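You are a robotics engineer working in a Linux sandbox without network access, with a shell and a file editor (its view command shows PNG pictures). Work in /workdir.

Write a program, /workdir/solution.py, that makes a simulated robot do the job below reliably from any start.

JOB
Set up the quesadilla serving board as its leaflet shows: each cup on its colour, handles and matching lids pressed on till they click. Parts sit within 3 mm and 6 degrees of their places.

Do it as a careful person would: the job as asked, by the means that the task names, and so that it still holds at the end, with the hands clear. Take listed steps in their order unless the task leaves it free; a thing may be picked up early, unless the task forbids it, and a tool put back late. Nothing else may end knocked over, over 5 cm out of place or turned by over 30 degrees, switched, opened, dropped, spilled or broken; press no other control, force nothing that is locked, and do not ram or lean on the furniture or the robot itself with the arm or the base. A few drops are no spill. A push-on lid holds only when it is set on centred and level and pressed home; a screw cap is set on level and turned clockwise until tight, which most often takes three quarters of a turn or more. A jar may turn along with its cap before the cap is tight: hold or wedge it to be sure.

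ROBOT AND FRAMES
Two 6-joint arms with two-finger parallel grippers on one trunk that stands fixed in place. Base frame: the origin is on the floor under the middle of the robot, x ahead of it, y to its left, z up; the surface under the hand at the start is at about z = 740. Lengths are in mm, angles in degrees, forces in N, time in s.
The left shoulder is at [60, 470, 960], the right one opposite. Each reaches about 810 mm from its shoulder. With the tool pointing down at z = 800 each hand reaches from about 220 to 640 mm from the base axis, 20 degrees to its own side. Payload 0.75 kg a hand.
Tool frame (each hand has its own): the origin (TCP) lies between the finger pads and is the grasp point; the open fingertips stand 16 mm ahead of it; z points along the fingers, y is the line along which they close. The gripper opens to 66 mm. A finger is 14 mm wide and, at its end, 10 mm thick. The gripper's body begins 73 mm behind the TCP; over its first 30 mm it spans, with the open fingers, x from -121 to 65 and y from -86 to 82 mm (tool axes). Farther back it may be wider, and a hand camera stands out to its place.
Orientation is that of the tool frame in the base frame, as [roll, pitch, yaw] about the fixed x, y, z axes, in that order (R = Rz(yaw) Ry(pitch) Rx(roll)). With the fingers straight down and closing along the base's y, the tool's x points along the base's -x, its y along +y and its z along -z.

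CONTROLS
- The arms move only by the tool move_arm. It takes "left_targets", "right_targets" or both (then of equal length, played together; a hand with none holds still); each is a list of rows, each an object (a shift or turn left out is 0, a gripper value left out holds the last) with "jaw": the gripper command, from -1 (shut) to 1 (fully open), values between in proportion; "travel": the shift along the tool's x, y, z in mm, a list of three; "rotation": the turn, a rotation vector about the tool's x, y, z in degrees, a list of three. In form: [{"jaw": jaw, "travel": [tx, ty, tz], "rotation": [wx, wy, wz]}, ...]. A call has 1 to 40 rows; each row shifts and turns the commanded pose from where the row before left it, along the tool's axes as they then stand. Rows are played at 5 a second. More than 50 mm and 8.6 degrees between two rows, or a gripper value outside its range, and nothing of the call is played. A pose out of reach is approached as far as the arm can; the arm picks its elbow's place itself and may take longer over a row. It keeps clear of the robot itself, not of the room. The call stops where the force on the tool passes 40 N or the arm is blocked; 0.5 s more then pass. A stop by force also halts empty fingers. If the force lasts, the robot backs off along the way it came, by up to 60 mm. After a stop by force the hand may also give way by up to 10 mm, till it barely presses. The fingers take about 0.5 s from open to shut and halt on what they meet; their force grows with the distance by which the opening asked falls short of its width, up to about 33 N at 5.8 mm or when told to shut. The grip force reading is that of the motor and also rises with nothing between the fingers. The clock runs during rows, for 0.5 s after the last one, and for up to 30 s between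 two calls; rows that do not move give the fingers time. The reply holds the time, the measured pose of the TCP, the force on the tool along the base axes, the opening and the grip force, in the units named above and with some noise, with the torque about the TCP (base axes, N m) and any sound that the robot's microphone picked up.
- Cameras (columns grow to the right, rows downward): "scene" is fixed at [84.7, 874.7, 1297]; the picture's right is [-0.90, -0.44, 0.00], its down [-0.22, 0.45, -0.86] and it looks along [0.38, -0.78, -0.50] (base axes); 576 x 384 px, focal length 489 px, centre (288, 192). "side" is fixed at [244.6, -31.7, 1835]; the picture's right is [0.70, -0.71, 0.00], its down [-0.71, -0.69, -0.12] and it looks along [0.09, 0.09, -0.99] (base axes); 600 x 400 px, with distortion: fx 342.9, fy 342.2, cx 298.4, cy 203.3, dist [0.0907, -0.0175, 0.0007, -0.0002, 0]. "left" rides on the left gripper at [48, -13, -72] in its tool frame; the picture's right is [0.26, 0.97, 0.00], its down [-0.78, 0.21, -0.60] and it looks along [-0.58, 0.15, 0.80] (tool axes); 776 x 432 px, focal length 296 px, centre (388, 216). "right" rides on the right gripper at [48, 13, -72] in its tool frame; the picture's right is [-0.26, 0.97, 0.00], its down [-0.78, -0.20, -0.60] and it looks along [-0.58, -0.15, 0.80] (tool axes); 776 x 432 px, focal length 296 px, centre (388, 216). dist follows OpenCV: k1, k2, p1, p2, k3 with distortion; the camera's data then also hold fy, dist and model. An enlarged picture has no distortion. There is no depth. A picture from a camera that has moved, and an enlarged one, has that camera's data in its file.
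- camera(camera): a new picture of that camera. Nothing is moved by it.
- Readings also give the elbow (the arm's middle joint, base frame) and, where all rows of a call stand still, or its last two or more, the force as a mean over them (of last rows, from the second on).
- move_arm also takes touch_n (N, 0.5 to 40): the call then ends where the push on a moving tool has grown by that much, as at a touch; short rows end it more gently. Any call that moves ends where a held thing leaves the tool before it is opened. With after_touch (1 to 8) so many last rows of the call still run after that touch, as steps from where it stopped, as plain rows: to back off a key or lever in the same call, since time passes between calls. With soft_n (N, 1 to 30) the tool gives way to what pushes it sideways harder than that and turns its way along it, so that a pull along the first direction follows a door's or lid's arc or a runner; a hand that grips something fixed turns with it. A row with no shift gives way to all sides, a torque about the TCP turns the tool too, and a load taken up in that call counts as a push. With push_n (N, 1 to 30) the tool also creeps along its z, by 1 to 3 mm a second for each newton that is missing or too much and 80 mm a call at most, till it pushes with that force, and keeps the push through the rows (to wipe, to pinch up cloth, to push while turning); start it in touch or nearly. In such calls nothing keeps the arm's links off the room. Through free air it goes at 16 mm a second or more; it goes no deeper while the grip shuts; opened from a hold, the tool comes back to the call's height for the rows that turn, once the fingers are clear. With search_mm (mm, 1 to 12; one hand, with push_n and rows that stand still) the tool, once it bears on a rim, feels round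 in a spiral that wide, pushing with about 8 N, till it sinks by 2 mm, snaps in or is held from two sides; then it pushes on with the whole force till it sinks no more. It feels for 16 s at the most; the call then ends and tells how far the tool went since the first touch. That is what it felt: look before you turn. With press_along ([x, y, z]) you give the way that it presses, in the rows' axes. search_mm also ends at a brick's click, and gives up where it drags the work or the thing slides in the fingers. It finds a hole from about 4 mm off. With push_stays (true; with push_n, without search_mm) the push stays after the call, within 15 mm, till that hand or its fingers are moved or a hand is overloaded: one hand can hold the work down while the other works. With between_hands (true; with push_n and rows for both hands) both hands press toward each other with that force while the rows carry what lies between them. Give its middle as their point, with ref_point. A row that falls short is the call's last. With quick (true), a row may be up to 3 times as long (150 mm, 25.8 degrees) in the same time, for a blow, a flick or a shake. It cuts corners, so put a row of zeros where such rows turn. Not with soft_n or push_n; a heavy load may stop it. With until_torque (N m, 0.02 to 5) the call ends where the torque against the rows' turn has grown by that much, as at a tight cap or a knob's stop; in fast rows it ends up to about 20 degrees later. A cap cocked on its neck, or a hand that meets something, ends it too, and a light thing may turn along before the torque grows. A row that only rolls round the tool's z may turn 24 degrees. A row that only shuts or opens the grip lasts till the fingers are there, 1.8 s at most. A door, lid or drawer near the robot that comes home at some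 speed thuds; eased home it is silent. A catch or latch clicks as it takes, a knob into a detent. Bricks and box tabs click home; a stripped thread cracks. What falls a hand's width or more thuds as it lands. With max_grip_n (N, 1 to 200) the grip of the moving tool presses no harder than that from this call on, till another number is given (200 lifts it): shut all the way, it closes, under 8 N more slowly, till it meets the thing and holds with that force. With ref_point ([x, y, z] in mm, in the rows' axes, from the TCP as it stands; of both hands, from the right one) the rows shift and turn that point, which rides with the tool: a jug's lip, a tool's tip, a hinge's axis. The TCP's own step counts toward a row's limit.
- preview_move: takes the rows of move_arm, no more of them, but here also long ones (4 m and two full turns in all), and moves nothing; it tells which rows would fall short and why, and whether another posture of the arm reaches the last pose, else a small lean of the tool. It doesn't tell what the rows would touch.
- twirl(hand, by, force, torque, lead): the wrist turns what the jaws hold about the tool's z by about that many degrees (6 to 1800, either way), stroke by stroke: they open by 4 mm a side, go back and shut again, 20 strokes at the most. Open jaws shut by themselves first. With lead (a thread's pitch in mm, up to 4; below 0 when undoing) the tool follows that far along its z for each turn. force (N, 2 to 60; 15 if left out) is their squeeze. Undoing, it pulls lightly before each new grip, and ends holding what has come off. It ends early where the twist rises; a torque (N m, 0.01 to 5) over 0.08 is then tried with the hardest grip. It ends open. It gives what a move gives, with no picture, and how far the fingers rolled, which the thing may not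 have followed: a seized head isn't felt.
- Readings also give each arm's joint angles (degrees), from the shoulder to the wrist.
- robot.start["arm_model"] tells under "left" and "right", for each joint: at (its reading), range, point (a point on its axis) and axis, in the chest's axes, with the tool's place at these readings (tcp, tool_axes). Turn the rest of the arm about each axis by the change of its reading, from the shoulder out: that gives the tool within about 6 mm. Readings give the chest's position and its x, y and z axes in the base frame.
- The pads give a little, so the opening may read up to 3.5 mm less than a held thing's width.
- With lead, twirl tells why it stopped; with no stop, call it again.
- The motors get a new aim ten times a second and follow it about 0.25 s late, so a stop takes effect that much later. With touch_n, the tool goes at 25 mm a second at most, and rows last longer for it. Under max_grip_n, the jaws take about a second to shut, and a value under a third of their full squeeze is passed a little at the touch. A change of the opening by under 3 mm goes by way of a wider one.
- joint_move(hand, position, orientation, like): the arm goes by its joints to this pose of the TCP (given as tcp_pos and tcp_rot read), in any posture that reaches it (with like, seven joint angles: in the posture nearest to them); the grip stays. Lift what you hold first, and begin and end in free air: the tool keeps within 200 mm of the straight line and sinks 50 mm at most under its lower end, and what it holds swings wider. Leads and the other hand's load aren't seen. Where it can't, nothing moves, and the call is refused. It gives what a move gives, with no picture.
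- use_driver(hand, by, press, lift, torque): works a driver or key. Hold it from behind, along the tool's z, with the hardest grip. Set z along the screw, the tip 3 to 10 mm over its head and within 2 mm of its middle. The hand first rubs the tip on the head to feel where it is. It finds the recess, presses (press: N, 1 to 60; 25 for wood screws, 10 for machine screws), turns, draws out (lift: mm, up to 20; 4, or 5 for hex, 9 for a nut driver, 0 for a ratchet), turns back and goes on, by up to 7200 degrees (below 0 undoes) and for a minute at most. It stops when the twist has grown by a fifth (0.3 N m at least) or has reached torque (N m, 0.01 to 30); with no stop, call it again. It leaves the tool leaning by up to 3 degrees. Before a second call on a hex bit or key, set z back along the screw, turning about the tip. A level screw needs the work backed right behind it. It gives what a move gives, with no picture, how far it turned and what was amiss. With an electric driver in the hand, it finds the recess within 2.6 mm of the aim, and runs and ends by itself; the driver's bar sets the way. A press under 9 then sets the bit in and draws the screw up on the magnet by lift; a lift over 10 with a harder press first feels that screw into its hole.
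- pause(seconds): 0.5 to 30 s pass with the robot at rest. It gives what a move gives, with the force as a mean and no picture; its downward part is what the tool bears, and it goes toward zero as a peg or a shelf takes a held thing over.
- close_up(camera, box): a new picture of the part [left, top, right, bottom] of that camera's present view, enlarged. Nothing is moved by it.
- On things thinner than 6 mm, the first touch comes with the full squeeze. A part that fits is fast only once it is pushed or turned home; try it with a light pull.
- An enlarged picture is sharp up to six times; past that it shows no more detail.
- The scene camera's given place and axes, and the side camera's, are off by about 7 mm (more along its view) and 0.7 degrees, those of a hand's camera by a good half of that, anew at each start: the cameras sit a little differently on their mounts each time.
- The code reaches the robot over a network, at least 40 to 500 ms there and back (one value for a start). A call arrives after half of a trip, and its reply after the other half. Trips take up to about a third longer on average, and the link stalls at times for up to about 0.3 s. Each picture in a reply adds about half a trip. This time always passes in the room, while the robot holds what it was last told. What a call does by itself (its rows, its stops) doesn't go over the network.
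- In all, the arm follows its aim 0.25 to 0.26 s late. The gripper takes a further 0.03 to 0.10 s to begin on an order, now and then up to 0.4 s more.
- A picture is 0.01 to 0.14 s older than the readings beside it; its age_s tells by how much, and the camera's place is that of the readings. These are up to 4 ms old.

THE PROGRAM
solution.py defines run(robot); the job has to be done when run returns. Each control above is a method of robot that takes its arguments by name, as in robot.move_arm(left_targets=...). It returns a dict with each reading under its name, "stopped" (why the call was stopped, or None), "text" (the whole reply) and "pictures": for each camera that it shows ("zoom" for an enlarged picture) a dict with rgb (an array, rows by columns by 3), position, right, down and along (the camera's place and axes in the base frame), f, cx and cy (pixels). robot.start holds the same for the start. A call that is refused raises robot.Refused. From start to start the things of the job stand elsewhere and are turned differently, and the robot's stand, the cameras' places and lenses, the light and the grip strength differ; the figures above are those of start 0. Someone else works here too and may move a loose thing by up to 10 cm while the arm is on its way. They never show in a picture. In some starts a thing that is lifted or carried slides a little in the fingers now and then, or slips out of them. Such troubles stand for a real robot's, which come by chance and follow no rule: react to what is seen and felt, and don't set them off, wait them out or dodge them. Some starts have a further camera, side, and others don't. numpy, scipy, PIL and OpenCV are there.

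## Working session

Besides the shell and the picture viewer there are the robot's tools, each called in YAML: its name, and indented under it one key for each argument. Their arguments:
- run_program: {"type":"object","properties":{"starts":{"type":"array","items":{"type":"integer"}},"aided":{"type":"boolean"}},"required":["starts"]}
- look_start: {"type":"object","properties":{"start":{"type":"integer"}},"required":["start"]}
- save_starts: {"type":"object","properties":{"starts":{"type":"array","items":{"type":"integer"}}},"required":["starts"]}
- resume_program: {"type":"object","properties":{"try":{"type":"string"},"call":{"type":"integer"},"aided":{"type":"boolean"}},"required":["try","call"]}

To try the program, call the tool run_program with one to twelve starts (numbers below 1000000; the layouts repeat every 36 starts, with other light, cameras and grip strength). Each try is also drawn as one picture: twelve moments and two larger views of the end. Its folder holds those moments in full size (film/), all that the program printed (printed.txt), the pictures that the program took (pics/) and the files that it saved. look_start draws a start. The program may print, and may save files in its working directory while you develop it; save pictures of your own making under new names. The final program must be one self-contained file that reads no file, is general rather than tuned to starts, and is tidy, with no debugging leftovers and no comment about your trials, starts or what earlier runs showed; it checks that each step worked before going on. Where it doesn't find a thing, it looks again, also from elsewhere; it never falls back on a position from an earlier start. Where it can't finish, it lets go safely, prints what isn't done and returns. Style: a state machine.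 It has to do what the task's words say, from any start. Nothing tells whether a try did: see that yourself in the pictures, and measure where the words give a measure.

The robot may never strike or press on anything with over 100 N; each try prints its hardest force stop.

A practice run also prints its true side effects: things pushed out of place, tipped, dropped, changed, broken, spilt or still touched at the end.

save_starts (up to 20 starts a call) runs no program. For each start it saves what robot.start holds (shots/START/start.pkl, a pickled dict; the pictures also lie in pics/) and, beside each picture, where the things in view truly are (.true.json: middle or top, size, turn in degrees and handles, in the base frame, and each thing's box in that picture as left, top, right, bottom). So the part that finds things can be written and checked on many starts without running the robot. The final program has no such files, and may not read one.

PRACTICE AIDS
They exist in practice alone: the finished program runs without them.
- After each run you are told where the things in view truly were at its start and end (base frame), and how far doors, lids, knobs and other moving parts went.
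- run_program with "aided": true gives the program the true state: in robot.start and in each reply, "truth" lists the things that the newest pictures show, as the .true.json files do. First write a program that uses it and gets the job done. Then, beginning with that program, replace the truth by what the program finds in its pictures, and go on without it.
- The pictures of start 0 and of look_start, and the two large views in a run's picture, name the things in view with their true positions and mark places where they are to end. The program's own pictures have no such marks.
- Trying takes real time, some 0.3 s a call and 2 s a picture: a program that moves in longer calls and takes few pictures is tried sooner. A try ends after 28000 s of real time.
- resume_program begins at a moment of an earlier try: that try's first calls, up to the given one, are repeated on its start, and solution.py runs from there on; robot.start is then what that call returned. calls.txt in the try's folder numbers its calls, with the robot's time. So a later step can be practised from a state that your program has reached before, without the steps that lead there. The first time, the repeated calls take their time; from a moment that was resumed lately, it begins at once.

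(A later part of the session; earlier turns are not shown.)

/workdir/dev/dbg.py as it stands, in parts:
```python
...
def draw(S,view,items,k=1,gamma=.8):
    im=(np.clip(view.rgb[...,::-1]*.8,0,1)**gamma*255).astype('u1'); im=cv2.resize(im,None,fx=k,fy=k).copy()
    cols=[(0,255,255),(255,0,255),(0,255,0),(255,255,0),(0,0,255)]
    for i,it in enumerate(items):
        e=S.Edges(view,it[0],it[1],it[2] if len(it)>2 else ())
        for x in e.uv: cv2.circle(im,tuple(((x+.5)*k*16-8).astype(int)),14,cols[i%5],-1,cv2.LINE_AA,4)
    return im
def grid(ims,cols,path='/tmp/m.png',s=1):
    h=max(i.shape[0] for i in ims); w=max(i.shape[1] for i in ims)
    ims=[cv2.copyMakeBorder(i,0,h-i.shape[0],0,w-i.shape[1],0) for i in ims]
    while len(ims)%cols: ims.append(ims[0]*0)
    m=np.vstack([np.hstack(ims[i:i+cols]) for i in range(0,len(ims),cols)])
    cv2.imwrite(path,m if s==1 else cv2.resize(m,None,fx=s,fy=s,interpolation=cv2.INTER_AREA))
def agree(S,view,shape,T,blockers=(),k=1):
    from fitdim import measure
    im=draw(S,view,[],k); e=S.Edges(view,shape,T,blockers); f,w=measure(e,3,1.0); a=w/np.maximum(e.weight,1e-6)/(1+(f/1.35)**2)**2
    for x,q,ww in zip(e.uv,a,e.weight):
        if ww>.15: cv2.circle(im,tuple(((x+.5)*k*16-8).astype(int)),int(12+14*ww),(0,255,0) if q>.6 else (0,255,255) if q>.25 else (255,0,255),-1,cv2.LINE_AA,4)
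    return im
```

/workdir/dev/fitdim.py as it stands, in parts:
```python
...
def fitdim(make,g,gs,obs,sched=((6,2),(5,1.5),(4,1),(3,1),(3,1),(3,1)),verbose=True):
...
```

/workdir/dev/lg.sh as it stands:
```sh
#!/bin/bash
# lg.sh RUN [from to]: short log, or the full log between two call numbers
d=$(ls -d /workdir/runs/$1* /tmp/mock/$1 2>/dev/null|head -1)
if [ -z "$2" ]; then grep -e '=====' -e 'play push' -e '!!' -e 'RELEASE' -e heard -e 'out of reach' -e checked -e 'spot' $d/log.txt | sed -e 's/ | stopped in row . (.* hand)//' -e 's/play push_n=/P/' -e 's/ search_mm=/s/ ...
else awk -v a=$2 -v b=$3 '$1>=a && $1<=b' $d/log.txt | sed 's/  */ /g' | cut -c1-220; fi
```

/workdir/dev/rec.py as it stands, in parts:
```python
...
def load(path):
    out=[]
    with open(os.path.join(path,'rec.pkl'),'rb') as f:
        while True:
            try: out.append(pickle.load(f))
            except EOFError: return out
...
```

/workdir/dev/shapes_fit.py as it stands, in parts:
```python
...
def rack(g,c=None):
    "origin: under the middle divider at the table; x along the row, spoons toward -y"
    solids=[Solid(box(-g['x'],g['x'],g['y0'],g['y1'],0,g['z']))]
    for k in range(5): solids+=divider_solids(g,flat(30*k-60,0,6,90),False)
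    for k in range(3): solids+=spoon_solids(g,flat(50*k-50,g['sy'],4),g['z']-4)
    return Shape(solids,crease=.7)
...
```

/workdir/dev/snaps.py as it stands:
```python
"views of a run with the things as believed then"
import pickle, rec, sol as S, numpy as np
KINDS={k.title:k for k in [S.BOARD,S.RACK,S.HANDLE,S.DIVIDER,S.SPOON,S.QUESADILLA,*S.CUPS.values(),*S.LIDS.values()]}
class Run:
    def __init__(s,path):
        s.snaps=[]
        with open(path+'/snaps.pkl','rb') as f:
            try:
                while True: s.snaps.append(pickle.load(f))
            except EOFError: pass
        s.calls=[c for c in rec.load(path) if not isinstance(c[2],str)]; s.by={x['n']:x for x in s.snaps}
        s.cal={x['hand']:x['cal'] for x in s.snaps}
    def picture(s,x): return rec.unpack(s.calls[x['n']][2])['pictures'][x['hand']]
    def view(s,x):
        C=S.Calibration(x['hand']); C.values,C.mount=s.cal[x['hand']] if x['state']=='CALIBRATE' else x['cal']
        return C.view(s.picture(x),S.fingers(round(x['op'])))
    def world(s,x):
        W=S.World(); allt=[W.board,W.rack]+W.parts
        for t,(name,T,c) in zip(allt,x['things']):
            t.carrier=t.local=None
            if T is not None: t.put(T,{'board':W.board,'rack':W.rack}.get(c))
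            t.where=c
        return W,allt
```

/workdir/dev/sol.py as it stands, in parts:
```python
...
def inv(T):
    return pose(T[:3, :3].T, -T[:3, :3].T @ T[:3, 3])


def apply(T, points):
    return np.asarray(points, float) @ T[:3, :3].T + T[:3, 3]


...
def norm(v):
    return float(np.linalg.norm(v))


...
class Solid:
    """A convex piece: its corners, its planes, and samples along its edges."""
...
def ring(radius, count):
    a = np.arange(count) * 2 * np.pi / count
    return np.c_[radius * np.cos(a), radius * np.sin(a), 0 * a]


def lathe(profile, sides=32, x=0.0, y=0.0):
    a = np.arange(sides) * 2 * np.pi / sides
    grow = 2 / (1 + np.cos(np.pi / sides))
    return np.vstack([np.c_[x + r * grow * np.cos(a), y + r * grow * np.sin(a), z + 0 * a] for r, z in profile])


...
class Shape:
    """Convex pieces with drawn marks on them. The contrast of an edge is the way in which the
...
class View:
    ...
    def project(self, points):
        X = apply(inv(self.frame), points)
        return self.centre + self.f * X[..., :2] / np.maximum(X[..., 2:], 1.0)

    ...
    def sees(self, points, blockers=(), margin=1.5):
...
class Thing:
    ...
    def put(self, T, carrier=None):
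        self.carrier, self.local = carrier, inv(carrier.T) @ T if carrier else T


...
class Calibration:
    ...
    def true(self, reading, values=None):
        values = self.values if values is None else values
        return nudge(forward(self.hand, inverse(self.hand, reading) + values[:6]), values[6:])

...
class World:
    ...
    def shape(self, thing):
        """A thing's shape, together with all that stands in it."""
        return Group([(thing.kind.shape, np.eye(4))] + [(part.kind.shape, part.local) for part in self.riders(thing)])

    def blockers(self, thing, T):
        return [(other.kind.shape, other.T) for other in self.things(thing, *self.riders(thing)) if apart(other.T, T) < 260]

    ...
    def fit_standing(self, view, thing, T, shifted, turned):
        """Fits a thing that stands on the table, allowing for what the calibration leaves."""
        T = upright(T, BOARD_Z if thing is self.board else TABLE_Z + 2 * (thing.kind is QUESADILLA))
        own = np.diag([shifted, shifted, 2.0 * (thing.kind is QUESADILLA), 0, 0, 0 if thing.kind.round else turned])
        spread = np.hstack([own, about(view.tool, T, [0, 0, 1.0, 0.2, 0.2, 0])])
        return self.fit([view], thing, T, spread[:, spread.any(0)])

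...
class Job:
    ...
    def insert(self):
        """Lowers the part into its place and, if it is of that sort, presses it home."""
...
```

```bash
cd /workdir/dev; bash lg.sh 018_start9 748 757; cat > /tmp/v1.py <<'E'
import sys; sys.path.insert(0,'/workdir/dev')
import snaps, sol as S, dbg, numpy as np, cv2
R=snaps.Run('/workdir/runs/018_start9')
ims=[]
for n in (550,554,582,614,750,752):
    if n not in R.by: print('no',n); continue
    x=R.by[n]; v=R.view(x); W,allt=R.world(x)
    im=dbg.draw(S,v,[],1)
    sp=[t for t in allt if t.kind is S.SPOON and t.located and t.where=='board']
    c=v.project(np.array([S.apply(t.T,(0,0,68)) for t in sp])).mean(0).astype(int)
    im=cv2.copyMakeBorder(im,200,200,200,200,0)
    ims.append(cv2.resize(im[c[1]+200-70:c[1]+200+70,c[0]+200-140:c[0]+200+140],None,fx=2.5,fy=2.5,interpolation=cv2.INTER_CUBIC))
dbg.grid(ims,2)
E
python /tmp/v1.py
```

```text
748 fit 285 board sup 0.59 seen 702 share 0.83 d [ 0.5 -0.1 0.1 -0.0 -0.0 -0.0] at [425.7 49.1 764.1]
748 fit 286 quesadilla sup 0.64 seen 281 share 0.79 d [-0.9 -0.9 -0.4 0.2 0.0 0.3] at [425.5 145.8 763.7]
748 checked quesadilla [-0.9 -0.9 -0.4 0.2 0.0 0.3] ok
748 -- INSPECT
748 -- CHECK
749 move l 8 [404.3 -37.3 930.6] err [-0.2 -1.2 -0.6] 0.4 Fz -2.9 op 66.0 
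750 fit 287 board sup 0.68 seen 218 share 0.28 d [-0.9 -0.0 0.6 0.0 -0.0 0.1] at [425.7 50.1 764.6]
751 move l 9 [407.4 -8.1 975.4] err [0.1 0.6 0.3] 0.2 Fz 0.5 op 66.0 
752 fit 288 board sup 0.68 seen 285 share 0.36 d [-0.9 0.4 0.3 -0.0 -0.0 0.1] at [426.1 50.9 764.3]
752 fit 289 spoon sup 0.65 seen 108 share 0.71 d [ 0.0 0.2 0.1 -0.1 -0.1 0.7] at [363.2 -53.6 750.3]
752 fit 290 spoon sup 0.71 seen 140 share 0.77 d [-0.2 0.2 -0.0 0.5 0.1 -1.4] at [426.3 -53.7 750.0]
752 fit 291 spoon sup 0.74 seen 172 share 0.77 d [-0.1 0.1 -0.0 1.7 -0.6 1.5] at [489.0 -54.1 749.9]
752 checked spoon [-0.1 0.7 -0.1 0.3 0.6 2.2] ok
752 checked spoon [-0.4 0.8 -0.3 0.8 1.1 -1.7] ok
752 checked spoon [-0.3 0.4 -0.4 2.1 0.4 2.5] ok
752 -- CHECK
753 move l 11 [434.5 80.3 928.1] err [ 1.4 0.4 -1.4] 0.3 Fz 2.1 op 66.0 
754 fit 292 board sup 0.65 seen 655 share 0.77 d [ 1.3 0.0 -0.3 -0.0 -0.0 -0.0] at [426.1 49.6 763.7]
755 move l 10 [442.7 106.9 978.8] err [-1.0 -0.1 -0.1] 0.5 Fz 2.6 op 66.0 
756 fit 293 board sup 0.64 seen 631 share 0.73 d [-0.8 0.1 -0.3 -0.0 0.0 -0.0] at [426.2 50.4 763.7]
756 fit 294 quesadilla sup 0.72 seen 156 share 0.42 d [-0.6 -0.2 -0.0 -0.1 0.0 -0.0] at [425.2 146.9 763.3]
756 fit 295 quesadilla sup 0.75 seen 331 share 0.88 d [ 0.2 -0.1 -0.2 -0.1 0.0 -0.2] at [427.6 119.0 763.1]
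756 fit 296 quesadilla sup 0.66 seen 281 share 0.77 d [-0.0 1.0 -0.1 -0.0 -0.0 -0.1] at [427.6 90.1 763.4]
756 fit 297 quesadilla sup 0.60 seen 265 share 0.67 d [-0.6 0.2 -0.1 -0.2 -0.0 -0.9] at [427.1 61.2 763.0]
756 checked quesadilla [-1.5 -1.1 -0.4 0.1 -0.0 0.3] ok
756 checked quesadilla [ 1.1 0.1 -0.6 0.1 -0.0 0.4] ok
756 checked quesadilla [ 1.2 0.2 -0.3 -0.1 0.0 -0.2] ok
756 checked quesadilla [ 0.9 0.3 -0.6 0.2 0.0 0.1] ok
756 -- INSPECT
756 -- FINISH
757 move l 14 [ 340.0 500.0 1030.0] err [-2.9 -0.4 1.0] 0.3 Fz 1.0 op 66.0 
757 !! 757 calls 1030
```

View /tmp/m.png

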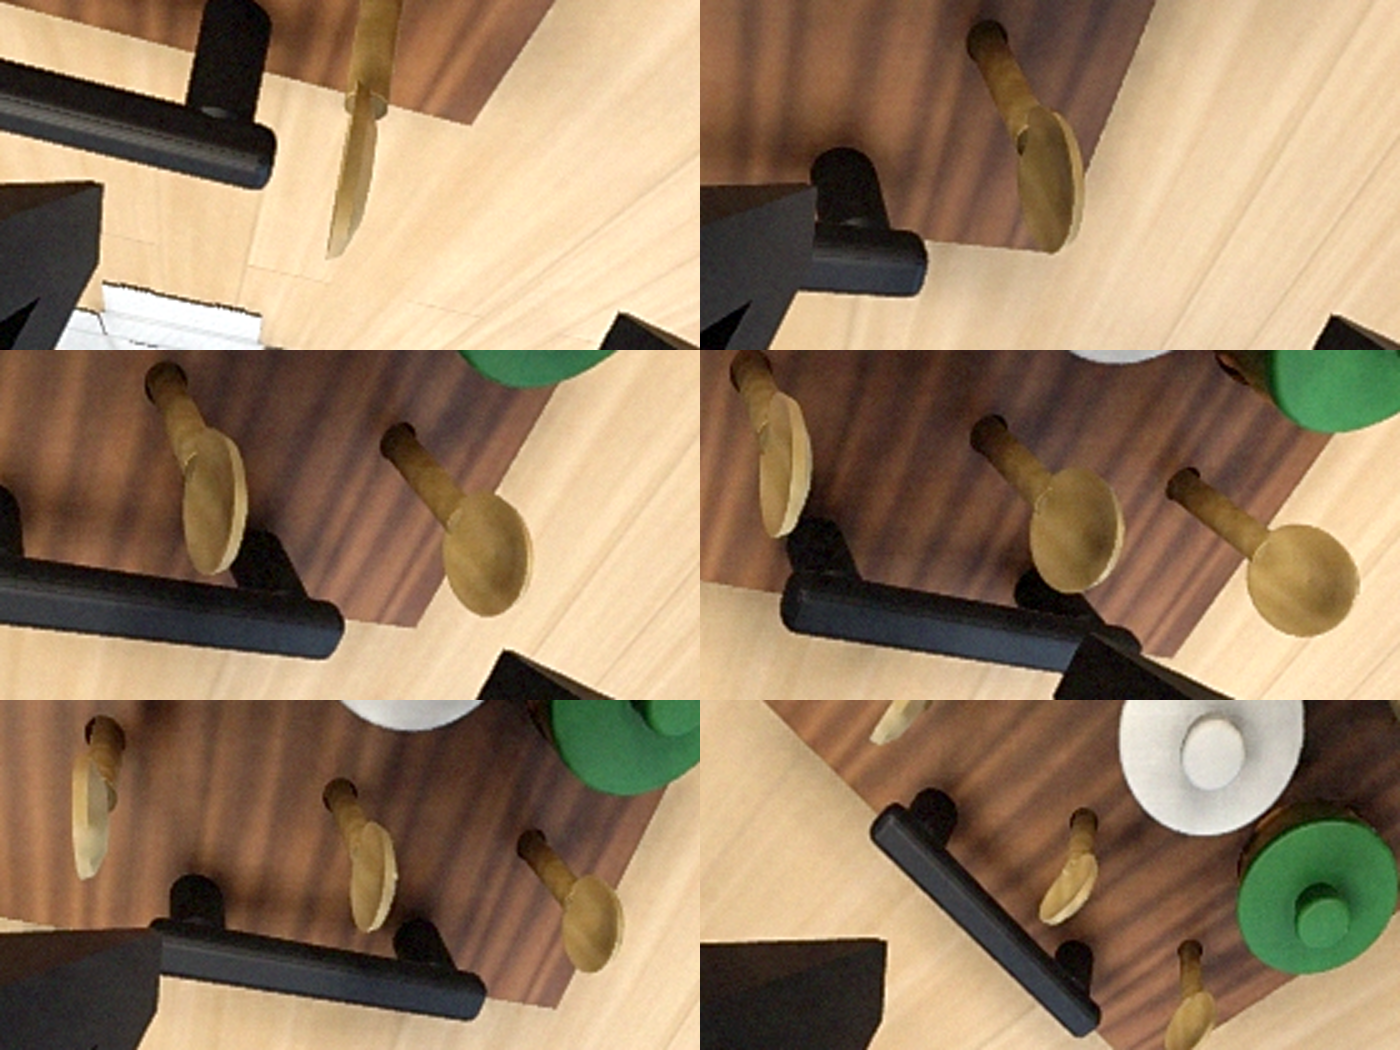

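```bash
cd /workdir; python - <<'E'
import json
for n in range(20):
    d=json.load(open(f'/workdir/shots/{n}/pics/000_scene.true.json'))
    print(n,[(t['name'][:9],t['yaw']) for t in d['things'] if 'spoon' in t['name'] or 'board' in t['name'] or 'rack' in t['name'] or 'stand' in t['name']])
E
ls runs/002_start4/pics | head -30; ls runs/003_start4/pics | head -30; ls /tmp/*.png | head -40
```

```text
0 [('serving b', -90.0), ('dip spoon', -87.0), ('dip spoon', -87.0), ('dip spoon', -87.0)]
1 [('serving b', -86.0), ('dip spoon', -83.0), ('dip spoon', -83.0), ('dip spoon', -83.0)]
2 [('serving b', -88.0), ('dip spoon', -81.0), ('dip spoon', -81.0), ('dip spoon', -81.0)]
3 [('serving b', -90.0), ('dip spoon', -87.0), ('dip spoon', -87.0), ('dip spoon', -87.0)]
4 [('serving b', -92.0), ('dip spoon', -97.0), ('dip spoon', -97.0), ('dip spoon', -97.0)]
5 [('serving b', -89.0), ('dip spoon', -86.0), ('dip spoon', -86.0), ('dip spoon', -86.0)]
6 [('serving b', -92.0), ('dip spoon', -89.0), ('dip spoon', -89.0), ('dip spoon', -89.0)]
7 [('serving b', -87.0), ('dip spoon', -93.0), ('dip spoon', -93.0), ('dip spoon', -93.0)]
8 [('serving b', -88.0), ('dip spoon', -91.0), ('dip spoon', -91.0), ('dip spoon', -91.0)]
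9 [('serving b', -90.0), ('dip spoon', -91.0), ('dip spoon', -91.0), ('dip spoon', -91.0)]
10 [('serving b', -90.0), ('dip spoon', -94.0), ('dip spoon', -94.0), ('dip spoon', -94.0)]
11 [('serving b', -92.0), ('dip spoon', -89.0), ('dip spoon', -89.0), ('dip spoon', -89.0)]
12 [('serving b', -90.0), ('dip spoon', -107.0), ('dip spoon', -107.0), ('dip spoon', -107.0)]
13 [('serving b', -86.0), ('dip spoon', -89.0), ('dip spoon', -89.0), ('dip spoon', -89.0)]
14 [('serving b', 94.0), ('dip spoon', -86.0), ('dip spoon', -86.0), ('dip spoon', -86.0)]
15 [('serving b', -89.0), ('dip spoon', -94.0), ('dip spoon', -94.0), ('dip spoon', -94.0)]
16 [('serving b', -88.0), ('dip spoon', -98.0), ('dip spoon', -98.0), ('dip spoon', -98.0)]
17 [('serving b', -88.0), ('dip spoon', -84.0), ('dip spoon', -84.0), ('dip spoon', -84.0)]
18 [('serving b', -89.0), ('dip spoon', -91.0), ('dip spoon', -91.0), ('dip spoon', -91.0)]
19 [('serving b', -90.0), ('dip spoon', -90.0), ('dip spoon', -90.0), ('dip spoon', -90.0)]
000_left.json
000_left.png
000_right.json
000_right.png
000_scene.json
000_scene.png
000_side.json
000_side.png
001_zoom.json
001_zoom.png
002_zoom.json
002_zoom.png
003_zoom.json
003_zoom.png
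004_zoom.json
004_zoom.png
005_zoom.json
005_zoom.png
006_zoom.json
006_zoom.png
007_zoom.json
007_zoom.png
008_zoom.json
008_zoom.png
009_zoom.json
009_zoom.png
010_zoom.json
010_zoom.png
012_zoom.json
012_zoom.png
000_left.json
000_left.png
000_right.json
000_right.png
000_scene.json
000_scene.png
000_side.json
000_side.png
034_left.json
034_left.png
035_zoom.json
035_zoom.png
039_zoom.json
039_zoom.png
042_zoom.json
042_zoom.png
/tmp/j.png
/tmp/m.png
/tmp/m2.png
```

```bash
cd /workdir/runs/002_start4/pics; python - <<'E'
import cv2,glob,sys
sys.path.insert(0,'/workdir/dev'); import dbg
fs=sorted(glob.glob('*_zoom.png')); print([(f,cv2.imread(f).shape) for f in fs])
ims=[]
for f in fs:
    im=cv2.imread(f); im=cv2.resize(im,(300,int(300*im.shape[0]/im.shape[1])),interpolation=cv2.INTER_AREA); cv2.putText(im,f[:3],(3,15),0,.5,(0,255,0),2); ims.append(im)
dbg.grid(ims,5)
E
```

```text
[('001_zoom.png', (384, 576, 3)), ('002_zoom.png', (384, 576, 3)), ('003_zoom.png', (384, 576, 3)), ('004_zoom.png', (384, 576, 3)), ('005_zoom.png', (384, 576, 3)), ('006_zoom.png', (384, 576, 3)), ('007_zoom.png', (384, 576, 3)), ('008_zoom.png', (384, 576, 3)), ('009_zoom.png', (384, 576, 3)), ('010_zoom.png', (384, 576, 3)), ('012_zoom.png', (384, 576, 3))]
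```

View /tmp/m.png

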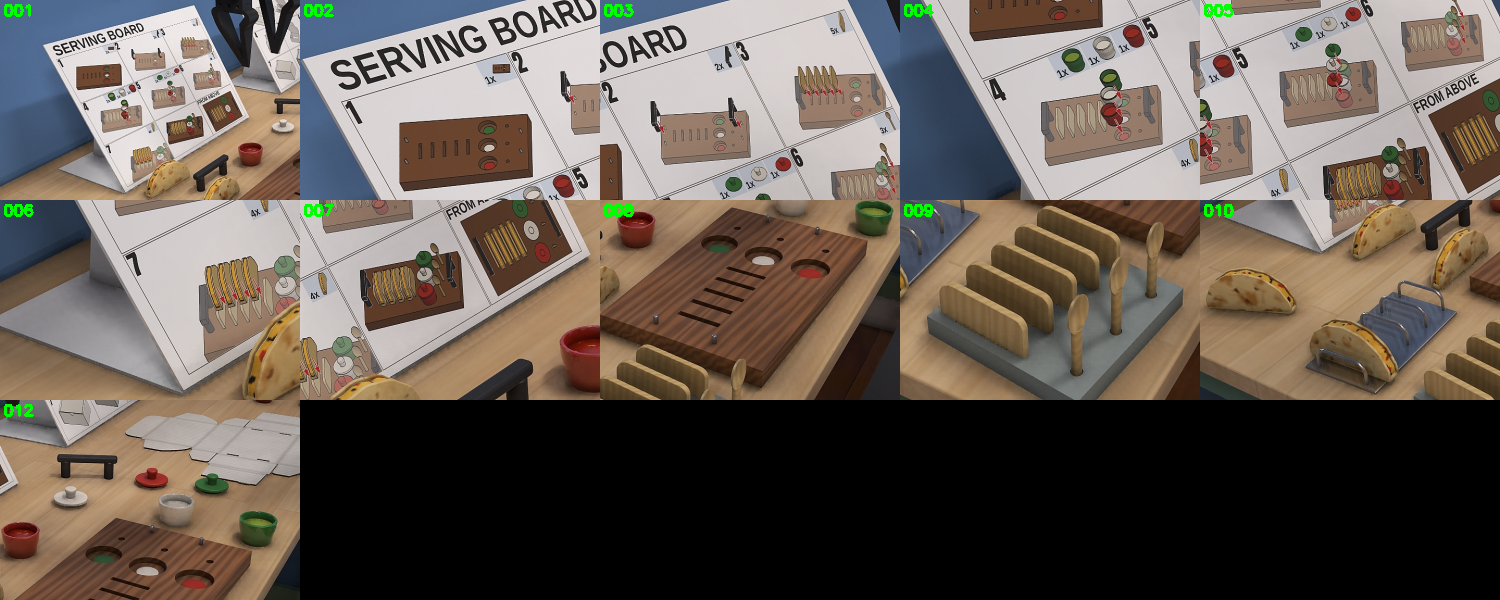

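```bash
cd /workdir/runs/; python - <<'E'
import cv2,glob,sys
sys.path.insert(0,'/workdir/dev'); import dbg
fs=sorted(glob.glob('00[3-6]*/pics/*_zoom.png')); print(fs)
a=cv2.imread('002_start4/pics/007_zoom.png'); a=cv2.resize(a[:280,100:576],None,fx=1.6,fy=1.6,interpolation=cv2.INTER_CUBIC)
ims=[a]+[cv2.imread(f) for f in fs[:5]]
dbg.grid(ims,2)
E
```

```text
['003_start4/pics/035_zoom.png', '003_start4/pics/039_zoom.png', '003_start4/pics/042_zoom.png', '004_start4/pics/003_zoom.png', '004_start4/pics/004_zoom.png', '004_start4/pics/006_zoom.png', '004_start4/pics/007_zoom.png', '004_start4/pics/008_zoom.png', '004_start4/pics/009_zoom.png', '004_start4/pics/010_zoom.png', '004_start4/pics/011_zoom.png', '004_start4/pics/012_zoom.png', '004_start4/pics/013_zoom.png', '004_start4/pics/014_zoom.png', '004_start4/pics/015_zoom.png', '004_start4/pics/016_zoom.png', '004_start4/pics/018_zoom.png', '004_start4/pics/019_zoom.png', '004_start4/pics/020_zoom.png', '004_start4/pics/021_zoom.png']
```

View /tmp/m.png

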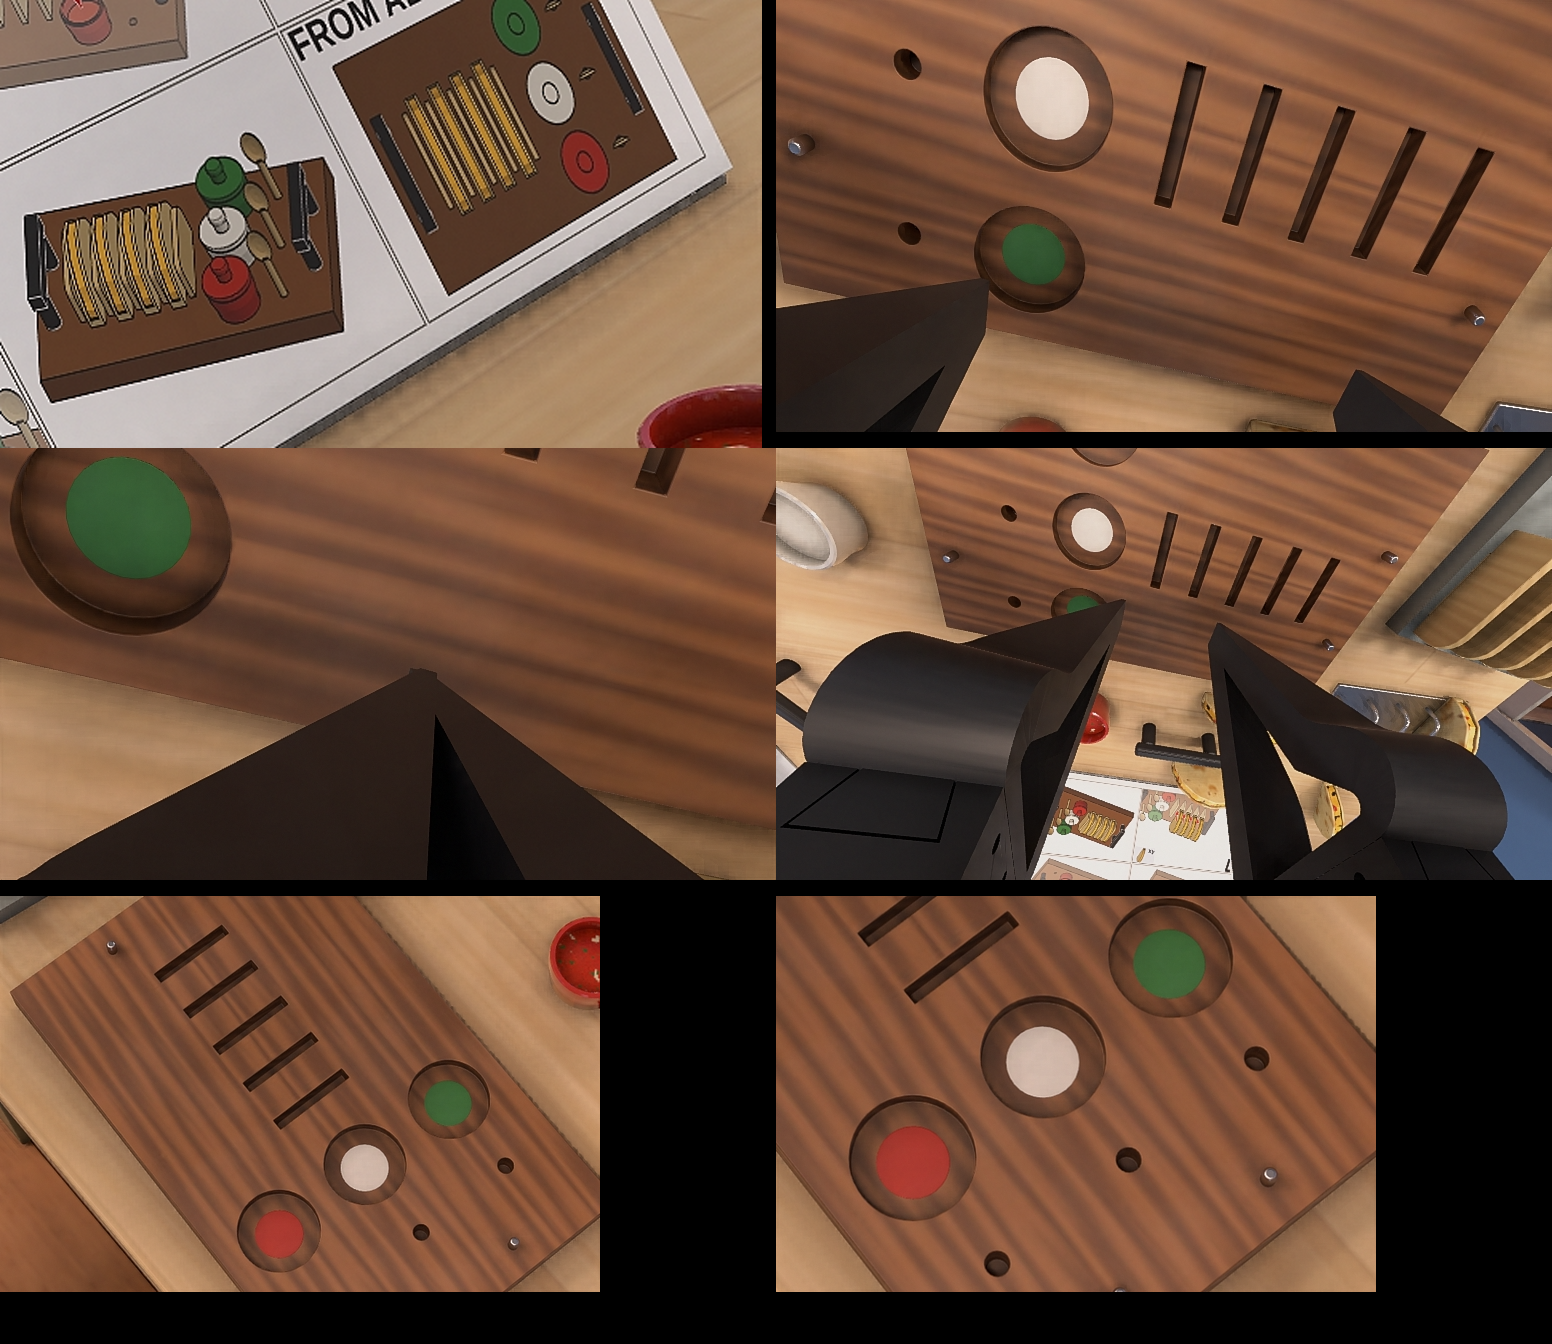

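```bash
cd /workdir/dev; cat fitdim.py; cat > /tmp/v2.py <<'E'
import sys; sys.path.insert(0,'/workdir/dev')
import snaps, sol as S, dbg, numpy as np, cv2
ims=[]
for run,ns in (('018_start9',(512,520,558,566,586,594)),):
  R=snaps.Run('/workdir/runs/'+run)
  for n in ns:
    x=R.by[n]; v=R.view(x); W,allt=R.world(x)
    im=dbg.draw(S,v,[],1,gamma=.7)
    t=allt[x['part']]
    c=v.project(np.array([S.apply(t.T,(0,0,60))])).mean(0).astype(int)
    im=cv2.copyMakeBorder(im,200,200,200,200,0)
    ims.append(cv2.resize(im[c[1]+200-110:c[1]+200+110,c[0]+200-85:c[0]+200+85],None,fx=3,fy=3,interpolation=cv2.INTER_CUBIC))
dbg.grid(ims,3)
E
python /tmp/v2.py; cd /workdir/runs; python - <<'E'
import cv2
a=cv2.imread('002_start4/pics/009_zoom.png'); cv2.imwrite('/tmp/m2.png',cv2.resize(a[20:360,290:540],None,fx=3,fy=3,interpolation=cv2.INTER_CUBIC))
E
```

```text
import numpy as np, sol as S
from scipy.spatial import cKDTree
def measure(e,half,step):
    t=e.responses(half,step); r=np.arange(len(t))
    pk=(t*np.exp(-.5*(np.arange(-half,half+1)/half)**2))[:,1:-1].argmax(1)+1
    a,b,c=t[r,pk-1],t[r,pk],t[r,pk+1]
    found=(pk-half+np.clip((a-c)/(2*(a-2*b+c)-1e-9),-1,1))*step
    return found,b**2/(b**2+.02**2)*(b>.9*np.maximum(a,c))*e.weight
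def fitdim(make,g,gs,obs,sched=((6,2),(5,1.5),(4,1),(3,1),(3,1),(3,1)),verbose=True):
    "make(g,arg)->Shape; obs: dict(views=[(view,arg)],T,sigma,blockers)"
    g=dict(g); g0=dict(g); keys=list(gs); n=len(keys)
    for o in obs: o['d']=np.zeros(6); o['sigma']=np.maximum(np.array(o['sigma'],float),1e-3)
    for half,step in sched:
        cache={}
        def sh(k,arg):
            if (k,arg) not in cache: cache[k,arg]=make(g if k is None else {**g,k:g[k]+.25},arg)
            return cache[k,arg]
        rows=[]
        for o in obs:
            T=S.nudge(o['T'],o['d']); A=[];J=[];F=[];W=[]
            for v,arg in o['views']:
                e=S.Edges(v,sh(None,arg),T,o.get('blockers',()))
                if len(e.uv)<3: continue
                f,w=measure(e,half,step); cols=[]
                for k in keys:
                    e2=S.Edges(v,sh(k,arg),T,o.get('blockers',()))
                    i=cKDTree(np.c_[e2.uv,e2.normal*10,e2.marks[:,:3]*2]).query(np.c_[e.uv,e.normal*10,e.marks[:,:3]*2])[1]
                    d=((e2.uv[i]-e.uv)*(e.normal+e2.normal[i])/2).sum(1)/.25
                    d[np.abs(d)>4*v.f/np.linalg.norm(v.eye-T[:3,3])+10]=0; cols.append(d)
                A.append(np.array(cols).T);J.append(e.jacobian);F.append(f);W.append(w*min(1,100/max(w.sum(),1)))
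            rows.append((np.vstack(A),np.vstack(J),np.concatenate(F),np.concatenate(W)) if A else None)
        N=n+6*len(obs); x=np.zeros(N)
        prior=np.r_[[1/gs[k]**2 for k in keys],np.concatenate([1/o['sigma']**2 for o in obs])]
        cur=np.r_[[g[k]-g0[k] for k in keys],np.concatenate([o['d'] for o in obs])]
        for it in range(6):
            H=np.diag(prior); b=-prior*cur; ss=sw=st=0
            for i,r in enumerate(rows):
                if r is None: continue
                idx=np.r_[:n,n+6*i:n+6*i+6]; M=np.c_[r[0],r[1]]; res=r[2]-M@x[idx]
                w=r[3]/(1+(res/(.45*half*step))**2)**2
                H[np.ix_(idx,idx)]+=M.T@(M*w[:,None]); b[idx]+=M.T@(w*r[2]); ss+=w@res**2; sw+=w.sum(); st+=r[3].sum()
            x=np.linalg.solve(H,b)
        for j,k in enumerate(keys): g[k]+=x[j]
        for i,o in enumerate(obs): o['d']=o['d']+x[n+6*i:n+6*i+6]
        if verbose: print({k:round(float(g[k]),2) for k in keys},'rms %.2f in %.2f'%(np.sqrt(ss/sw),sw/st))
    print('sd',dict(zip(keys,np.sqrt(np.diag(np.linalg.inv(H)))[:n].round(2).tolist())))
    for o in obs: o['fit']=S.nudge(o['T'],o['d'])
    return g
```

View /tmp/m.png

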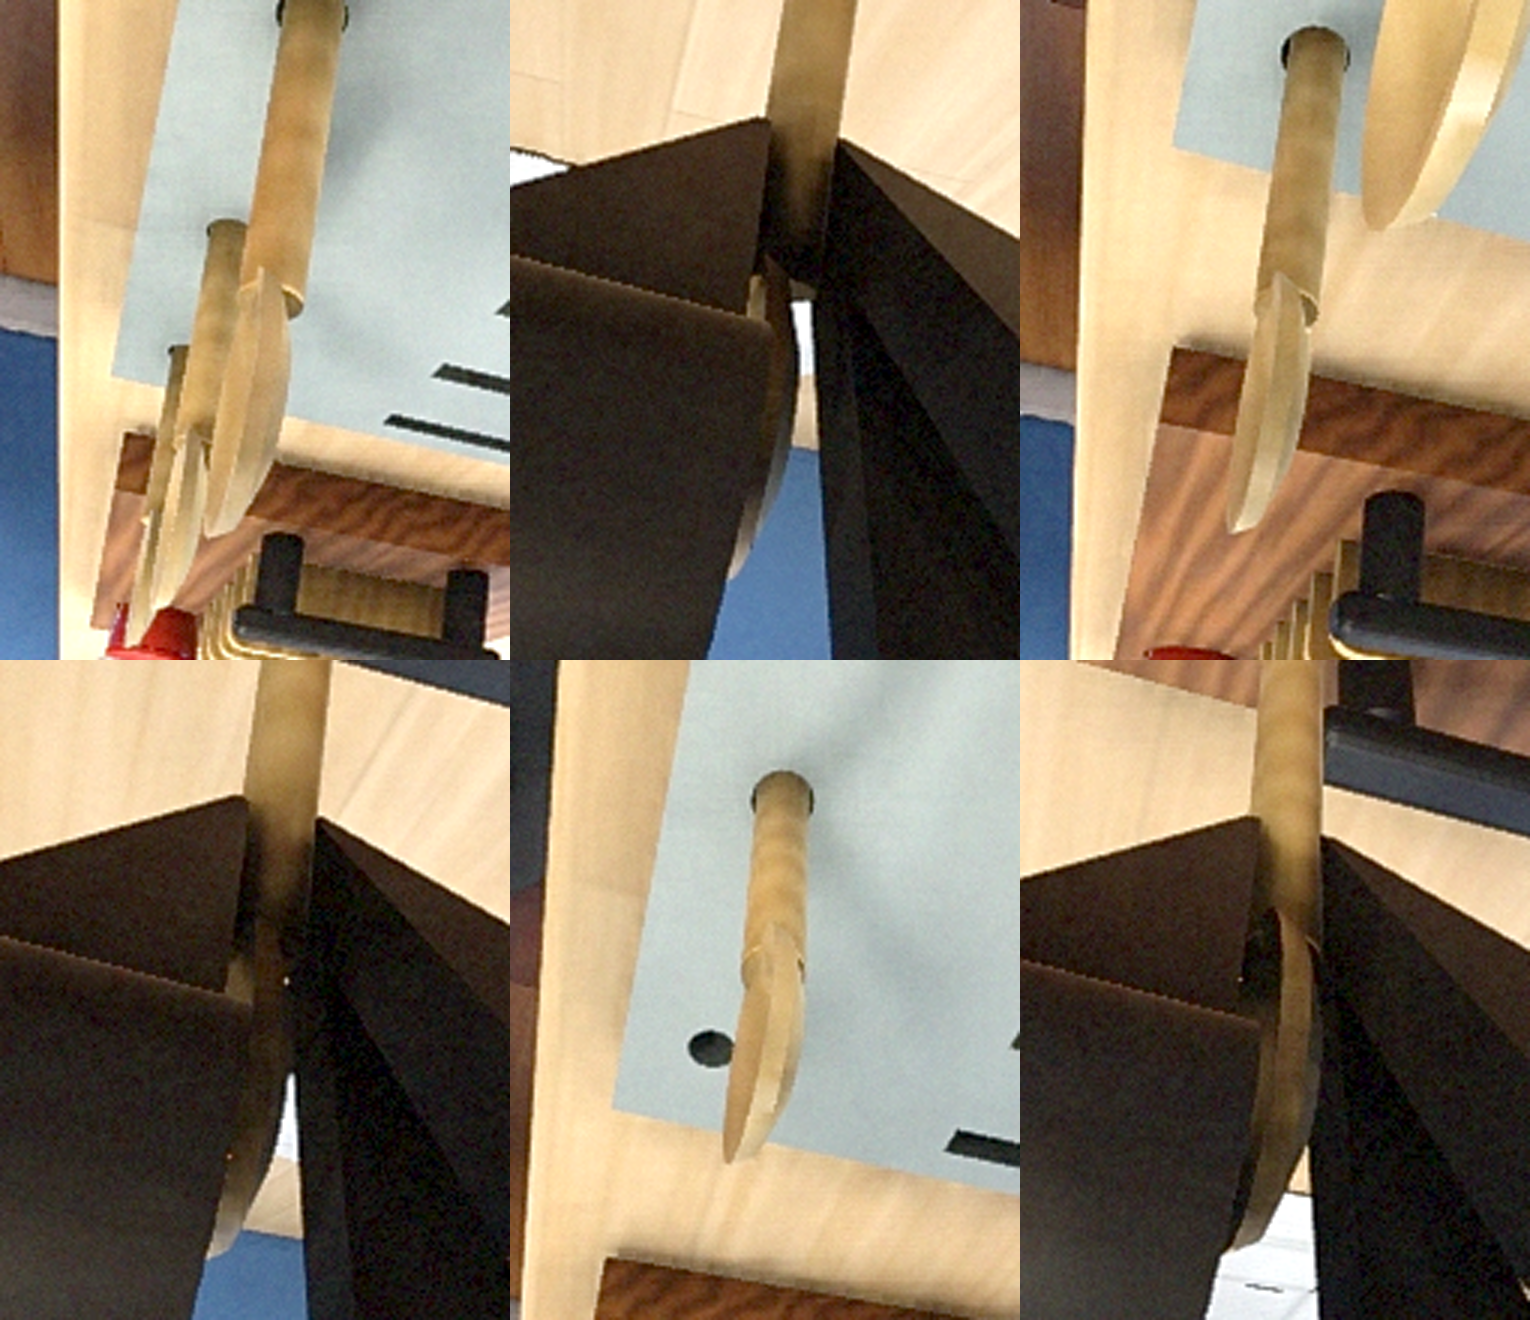

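```bash
cd /workdir/dev; cat > /tmp/v3.py <<'E'
import sys; sys.path.insert(0,'/workdir/dev')
import snaps, sol as S, dbg, numpy as np, cv2, pickle
from fitdim import fitdim
obs=[]
for run in ('018_start9','018_start1','017_start5','016_start15'):
  R=snaps.Run('/workdir/runs/'+run)
  for x in R.snaps:
    if x['state']!='APPROACH': continue
    W,allt=R.world(x); t=allt[x['part']]
    if t.where!='rack': continue
    v=R.view(x); f=W.fit_standing(v,W.rack,W.rack.T,3,2); W.rack.put(f.T)
    for p in allt:
        if p.kind is S.SPOON and p.where=='rack':
            c=S.apply(p.T,[(0,0,68),(0,0,84),(0,0,55)]); d=S.norm(v.eye-c[0])
            if d<170 and v.sees(c,W.blockers(p,p.T)).all():
                obs.append(dict(views=[(v,0)],T=p.T,sigma=[.6,.6,.6,.4,.4,.3],blockers=W.blockers(p,p.T),d0=d,e=S.apply(S.inv(p.T),v.eye)-(0,0,68)))
print(len(obs))
for o in obs: print(round(o['d0']),o['e'].round())
def make(g,a):
    L=[(1,g['y0']),(g['k1']/11.5,g['y1']),(g['k2']/11.5,g['y2']),(.35,g['y3'])]
    bowl=np.vstack([np.insert(S.ring(k,24)[:,:2]*(g['a'],g['b'])+(0,g['c']),1,y,axis=1) for k,y in L])
    return S.Shape([S.Solid(S.lathe([(g['r'],0),(g['r'],g['h'])],12),1.5),S.Solid(bowl,1.5)],crease=.5)
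g=dict(a=11.5,b=16.2,c=68,y0=-2.2,k1=10.5,y1=0,k2=8,y2=1.6,y3=2.8,r=3.9,h=55.5)
gs={k:1 for k in g}
g=fitdim(make,g,gs,obs,sched=((4,1.5),(4,1),(3,1),(3,1),(3,1)))
ims=[]
sh=make(g,0)
for o in obs[::max(1,len(obs)//15)][:15]:
    v=o['views'][0][0]; im=dbg.agree(S,v,sh,o['fit'],o['blockers'],k=3); c=(v.project(S.apply(o['fit'],[(0,0,64)]))[0]*3).astype(int)
    im=cv2.copyMakeBorder(im,400,400,400,400,0); ims.append(im[c[1]+200:c[1]+600,c[0]+250:c[0]+550])
dbg.grid(ims,5)
E
python /tmp/v3.py
```

```text
19
136 [-112.  -13.   76.]
103 [-92. -15.  42.]
149 [-142.  -15.   42.]
137 [-102.  -15.   90.]
103 [-87. -14.  54.]
136 [-73. -14. 114.]
103 [-65. -14.  79.]
135 [109.  -9.  80.]
106 [91. -9. 52.]
137 [127. -12.  51.]
108 [105.  -9.  21.]
138 [119.  12.  70.]
110 [101.  16.  40.]
138 [-38.  15. 132.]
99 [-15.  14.  96.]
133 [ 18. -14. 131.]
100 [  5. -13.  99.]
138 [-74. -12. 116.]
104 [-65. -12.  80.]
{'a': 11.26, 'b': 16.31, 'c': 67.97, 'y0': -2.35, 'k1': 10.81, 'y1': -0.17, 'k2': 8.06, 'y2': 1.63, 'y3': 2.78, 'r': 3.9, 'h': 55.45} rms 0.76 in 0.80
{'a': 11.22, 'b': 16.23, 'c': 68.17, 'y0': -2.4, 'k1': 10.85, 'y1': -0.2, 'k2': 7.97, 'y2': 1.67, 'y3': 2.77, 'r': 3.89, 'h': 55.51} rms 0.44 in 0.83
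{'a': 11.22, 'b': 16.19, 'c': 68.32, 'y0': -2.41, 'k1': 10.86, 'y1': -0.21, 'k2': 7.83, 'y2': 1.7, 'y3': 2.75, 'r': 3.88, 'h': 55.58} rms 0.30 in 0.87
{'a': 11.22, 'b': 16.14, 'c': 68.45, 'y0': -2.42, 'k1': 10.85, 'y1': -0.2, 'k2': 7.71, 'y2': 1.74, 'y3': 2.75, 'r': 3.87, 'h': 55.63} rms 0.30 in 0.87
{'a': 11.22, 'b': 16.1, 'c': 68.55, 'y0': -2.43, 'k1': 10.85, 'y1': -0.2, 'k2': 7.6, 'y2': 1.77, 'y3': 2.74, 'r': 3.86, 'h': 55.66} rms 0.30 in 0.87
sd {'a': 0.04, 'b': 0.07, 'c': 0.07, 'y0': 0.02, 'k1': 0.07, 'y1': 0.06, 'k2': 0.12, 'y2': 0.05, 'y3': 0.02, 'r': 0.01, 'h': 0.08}
```

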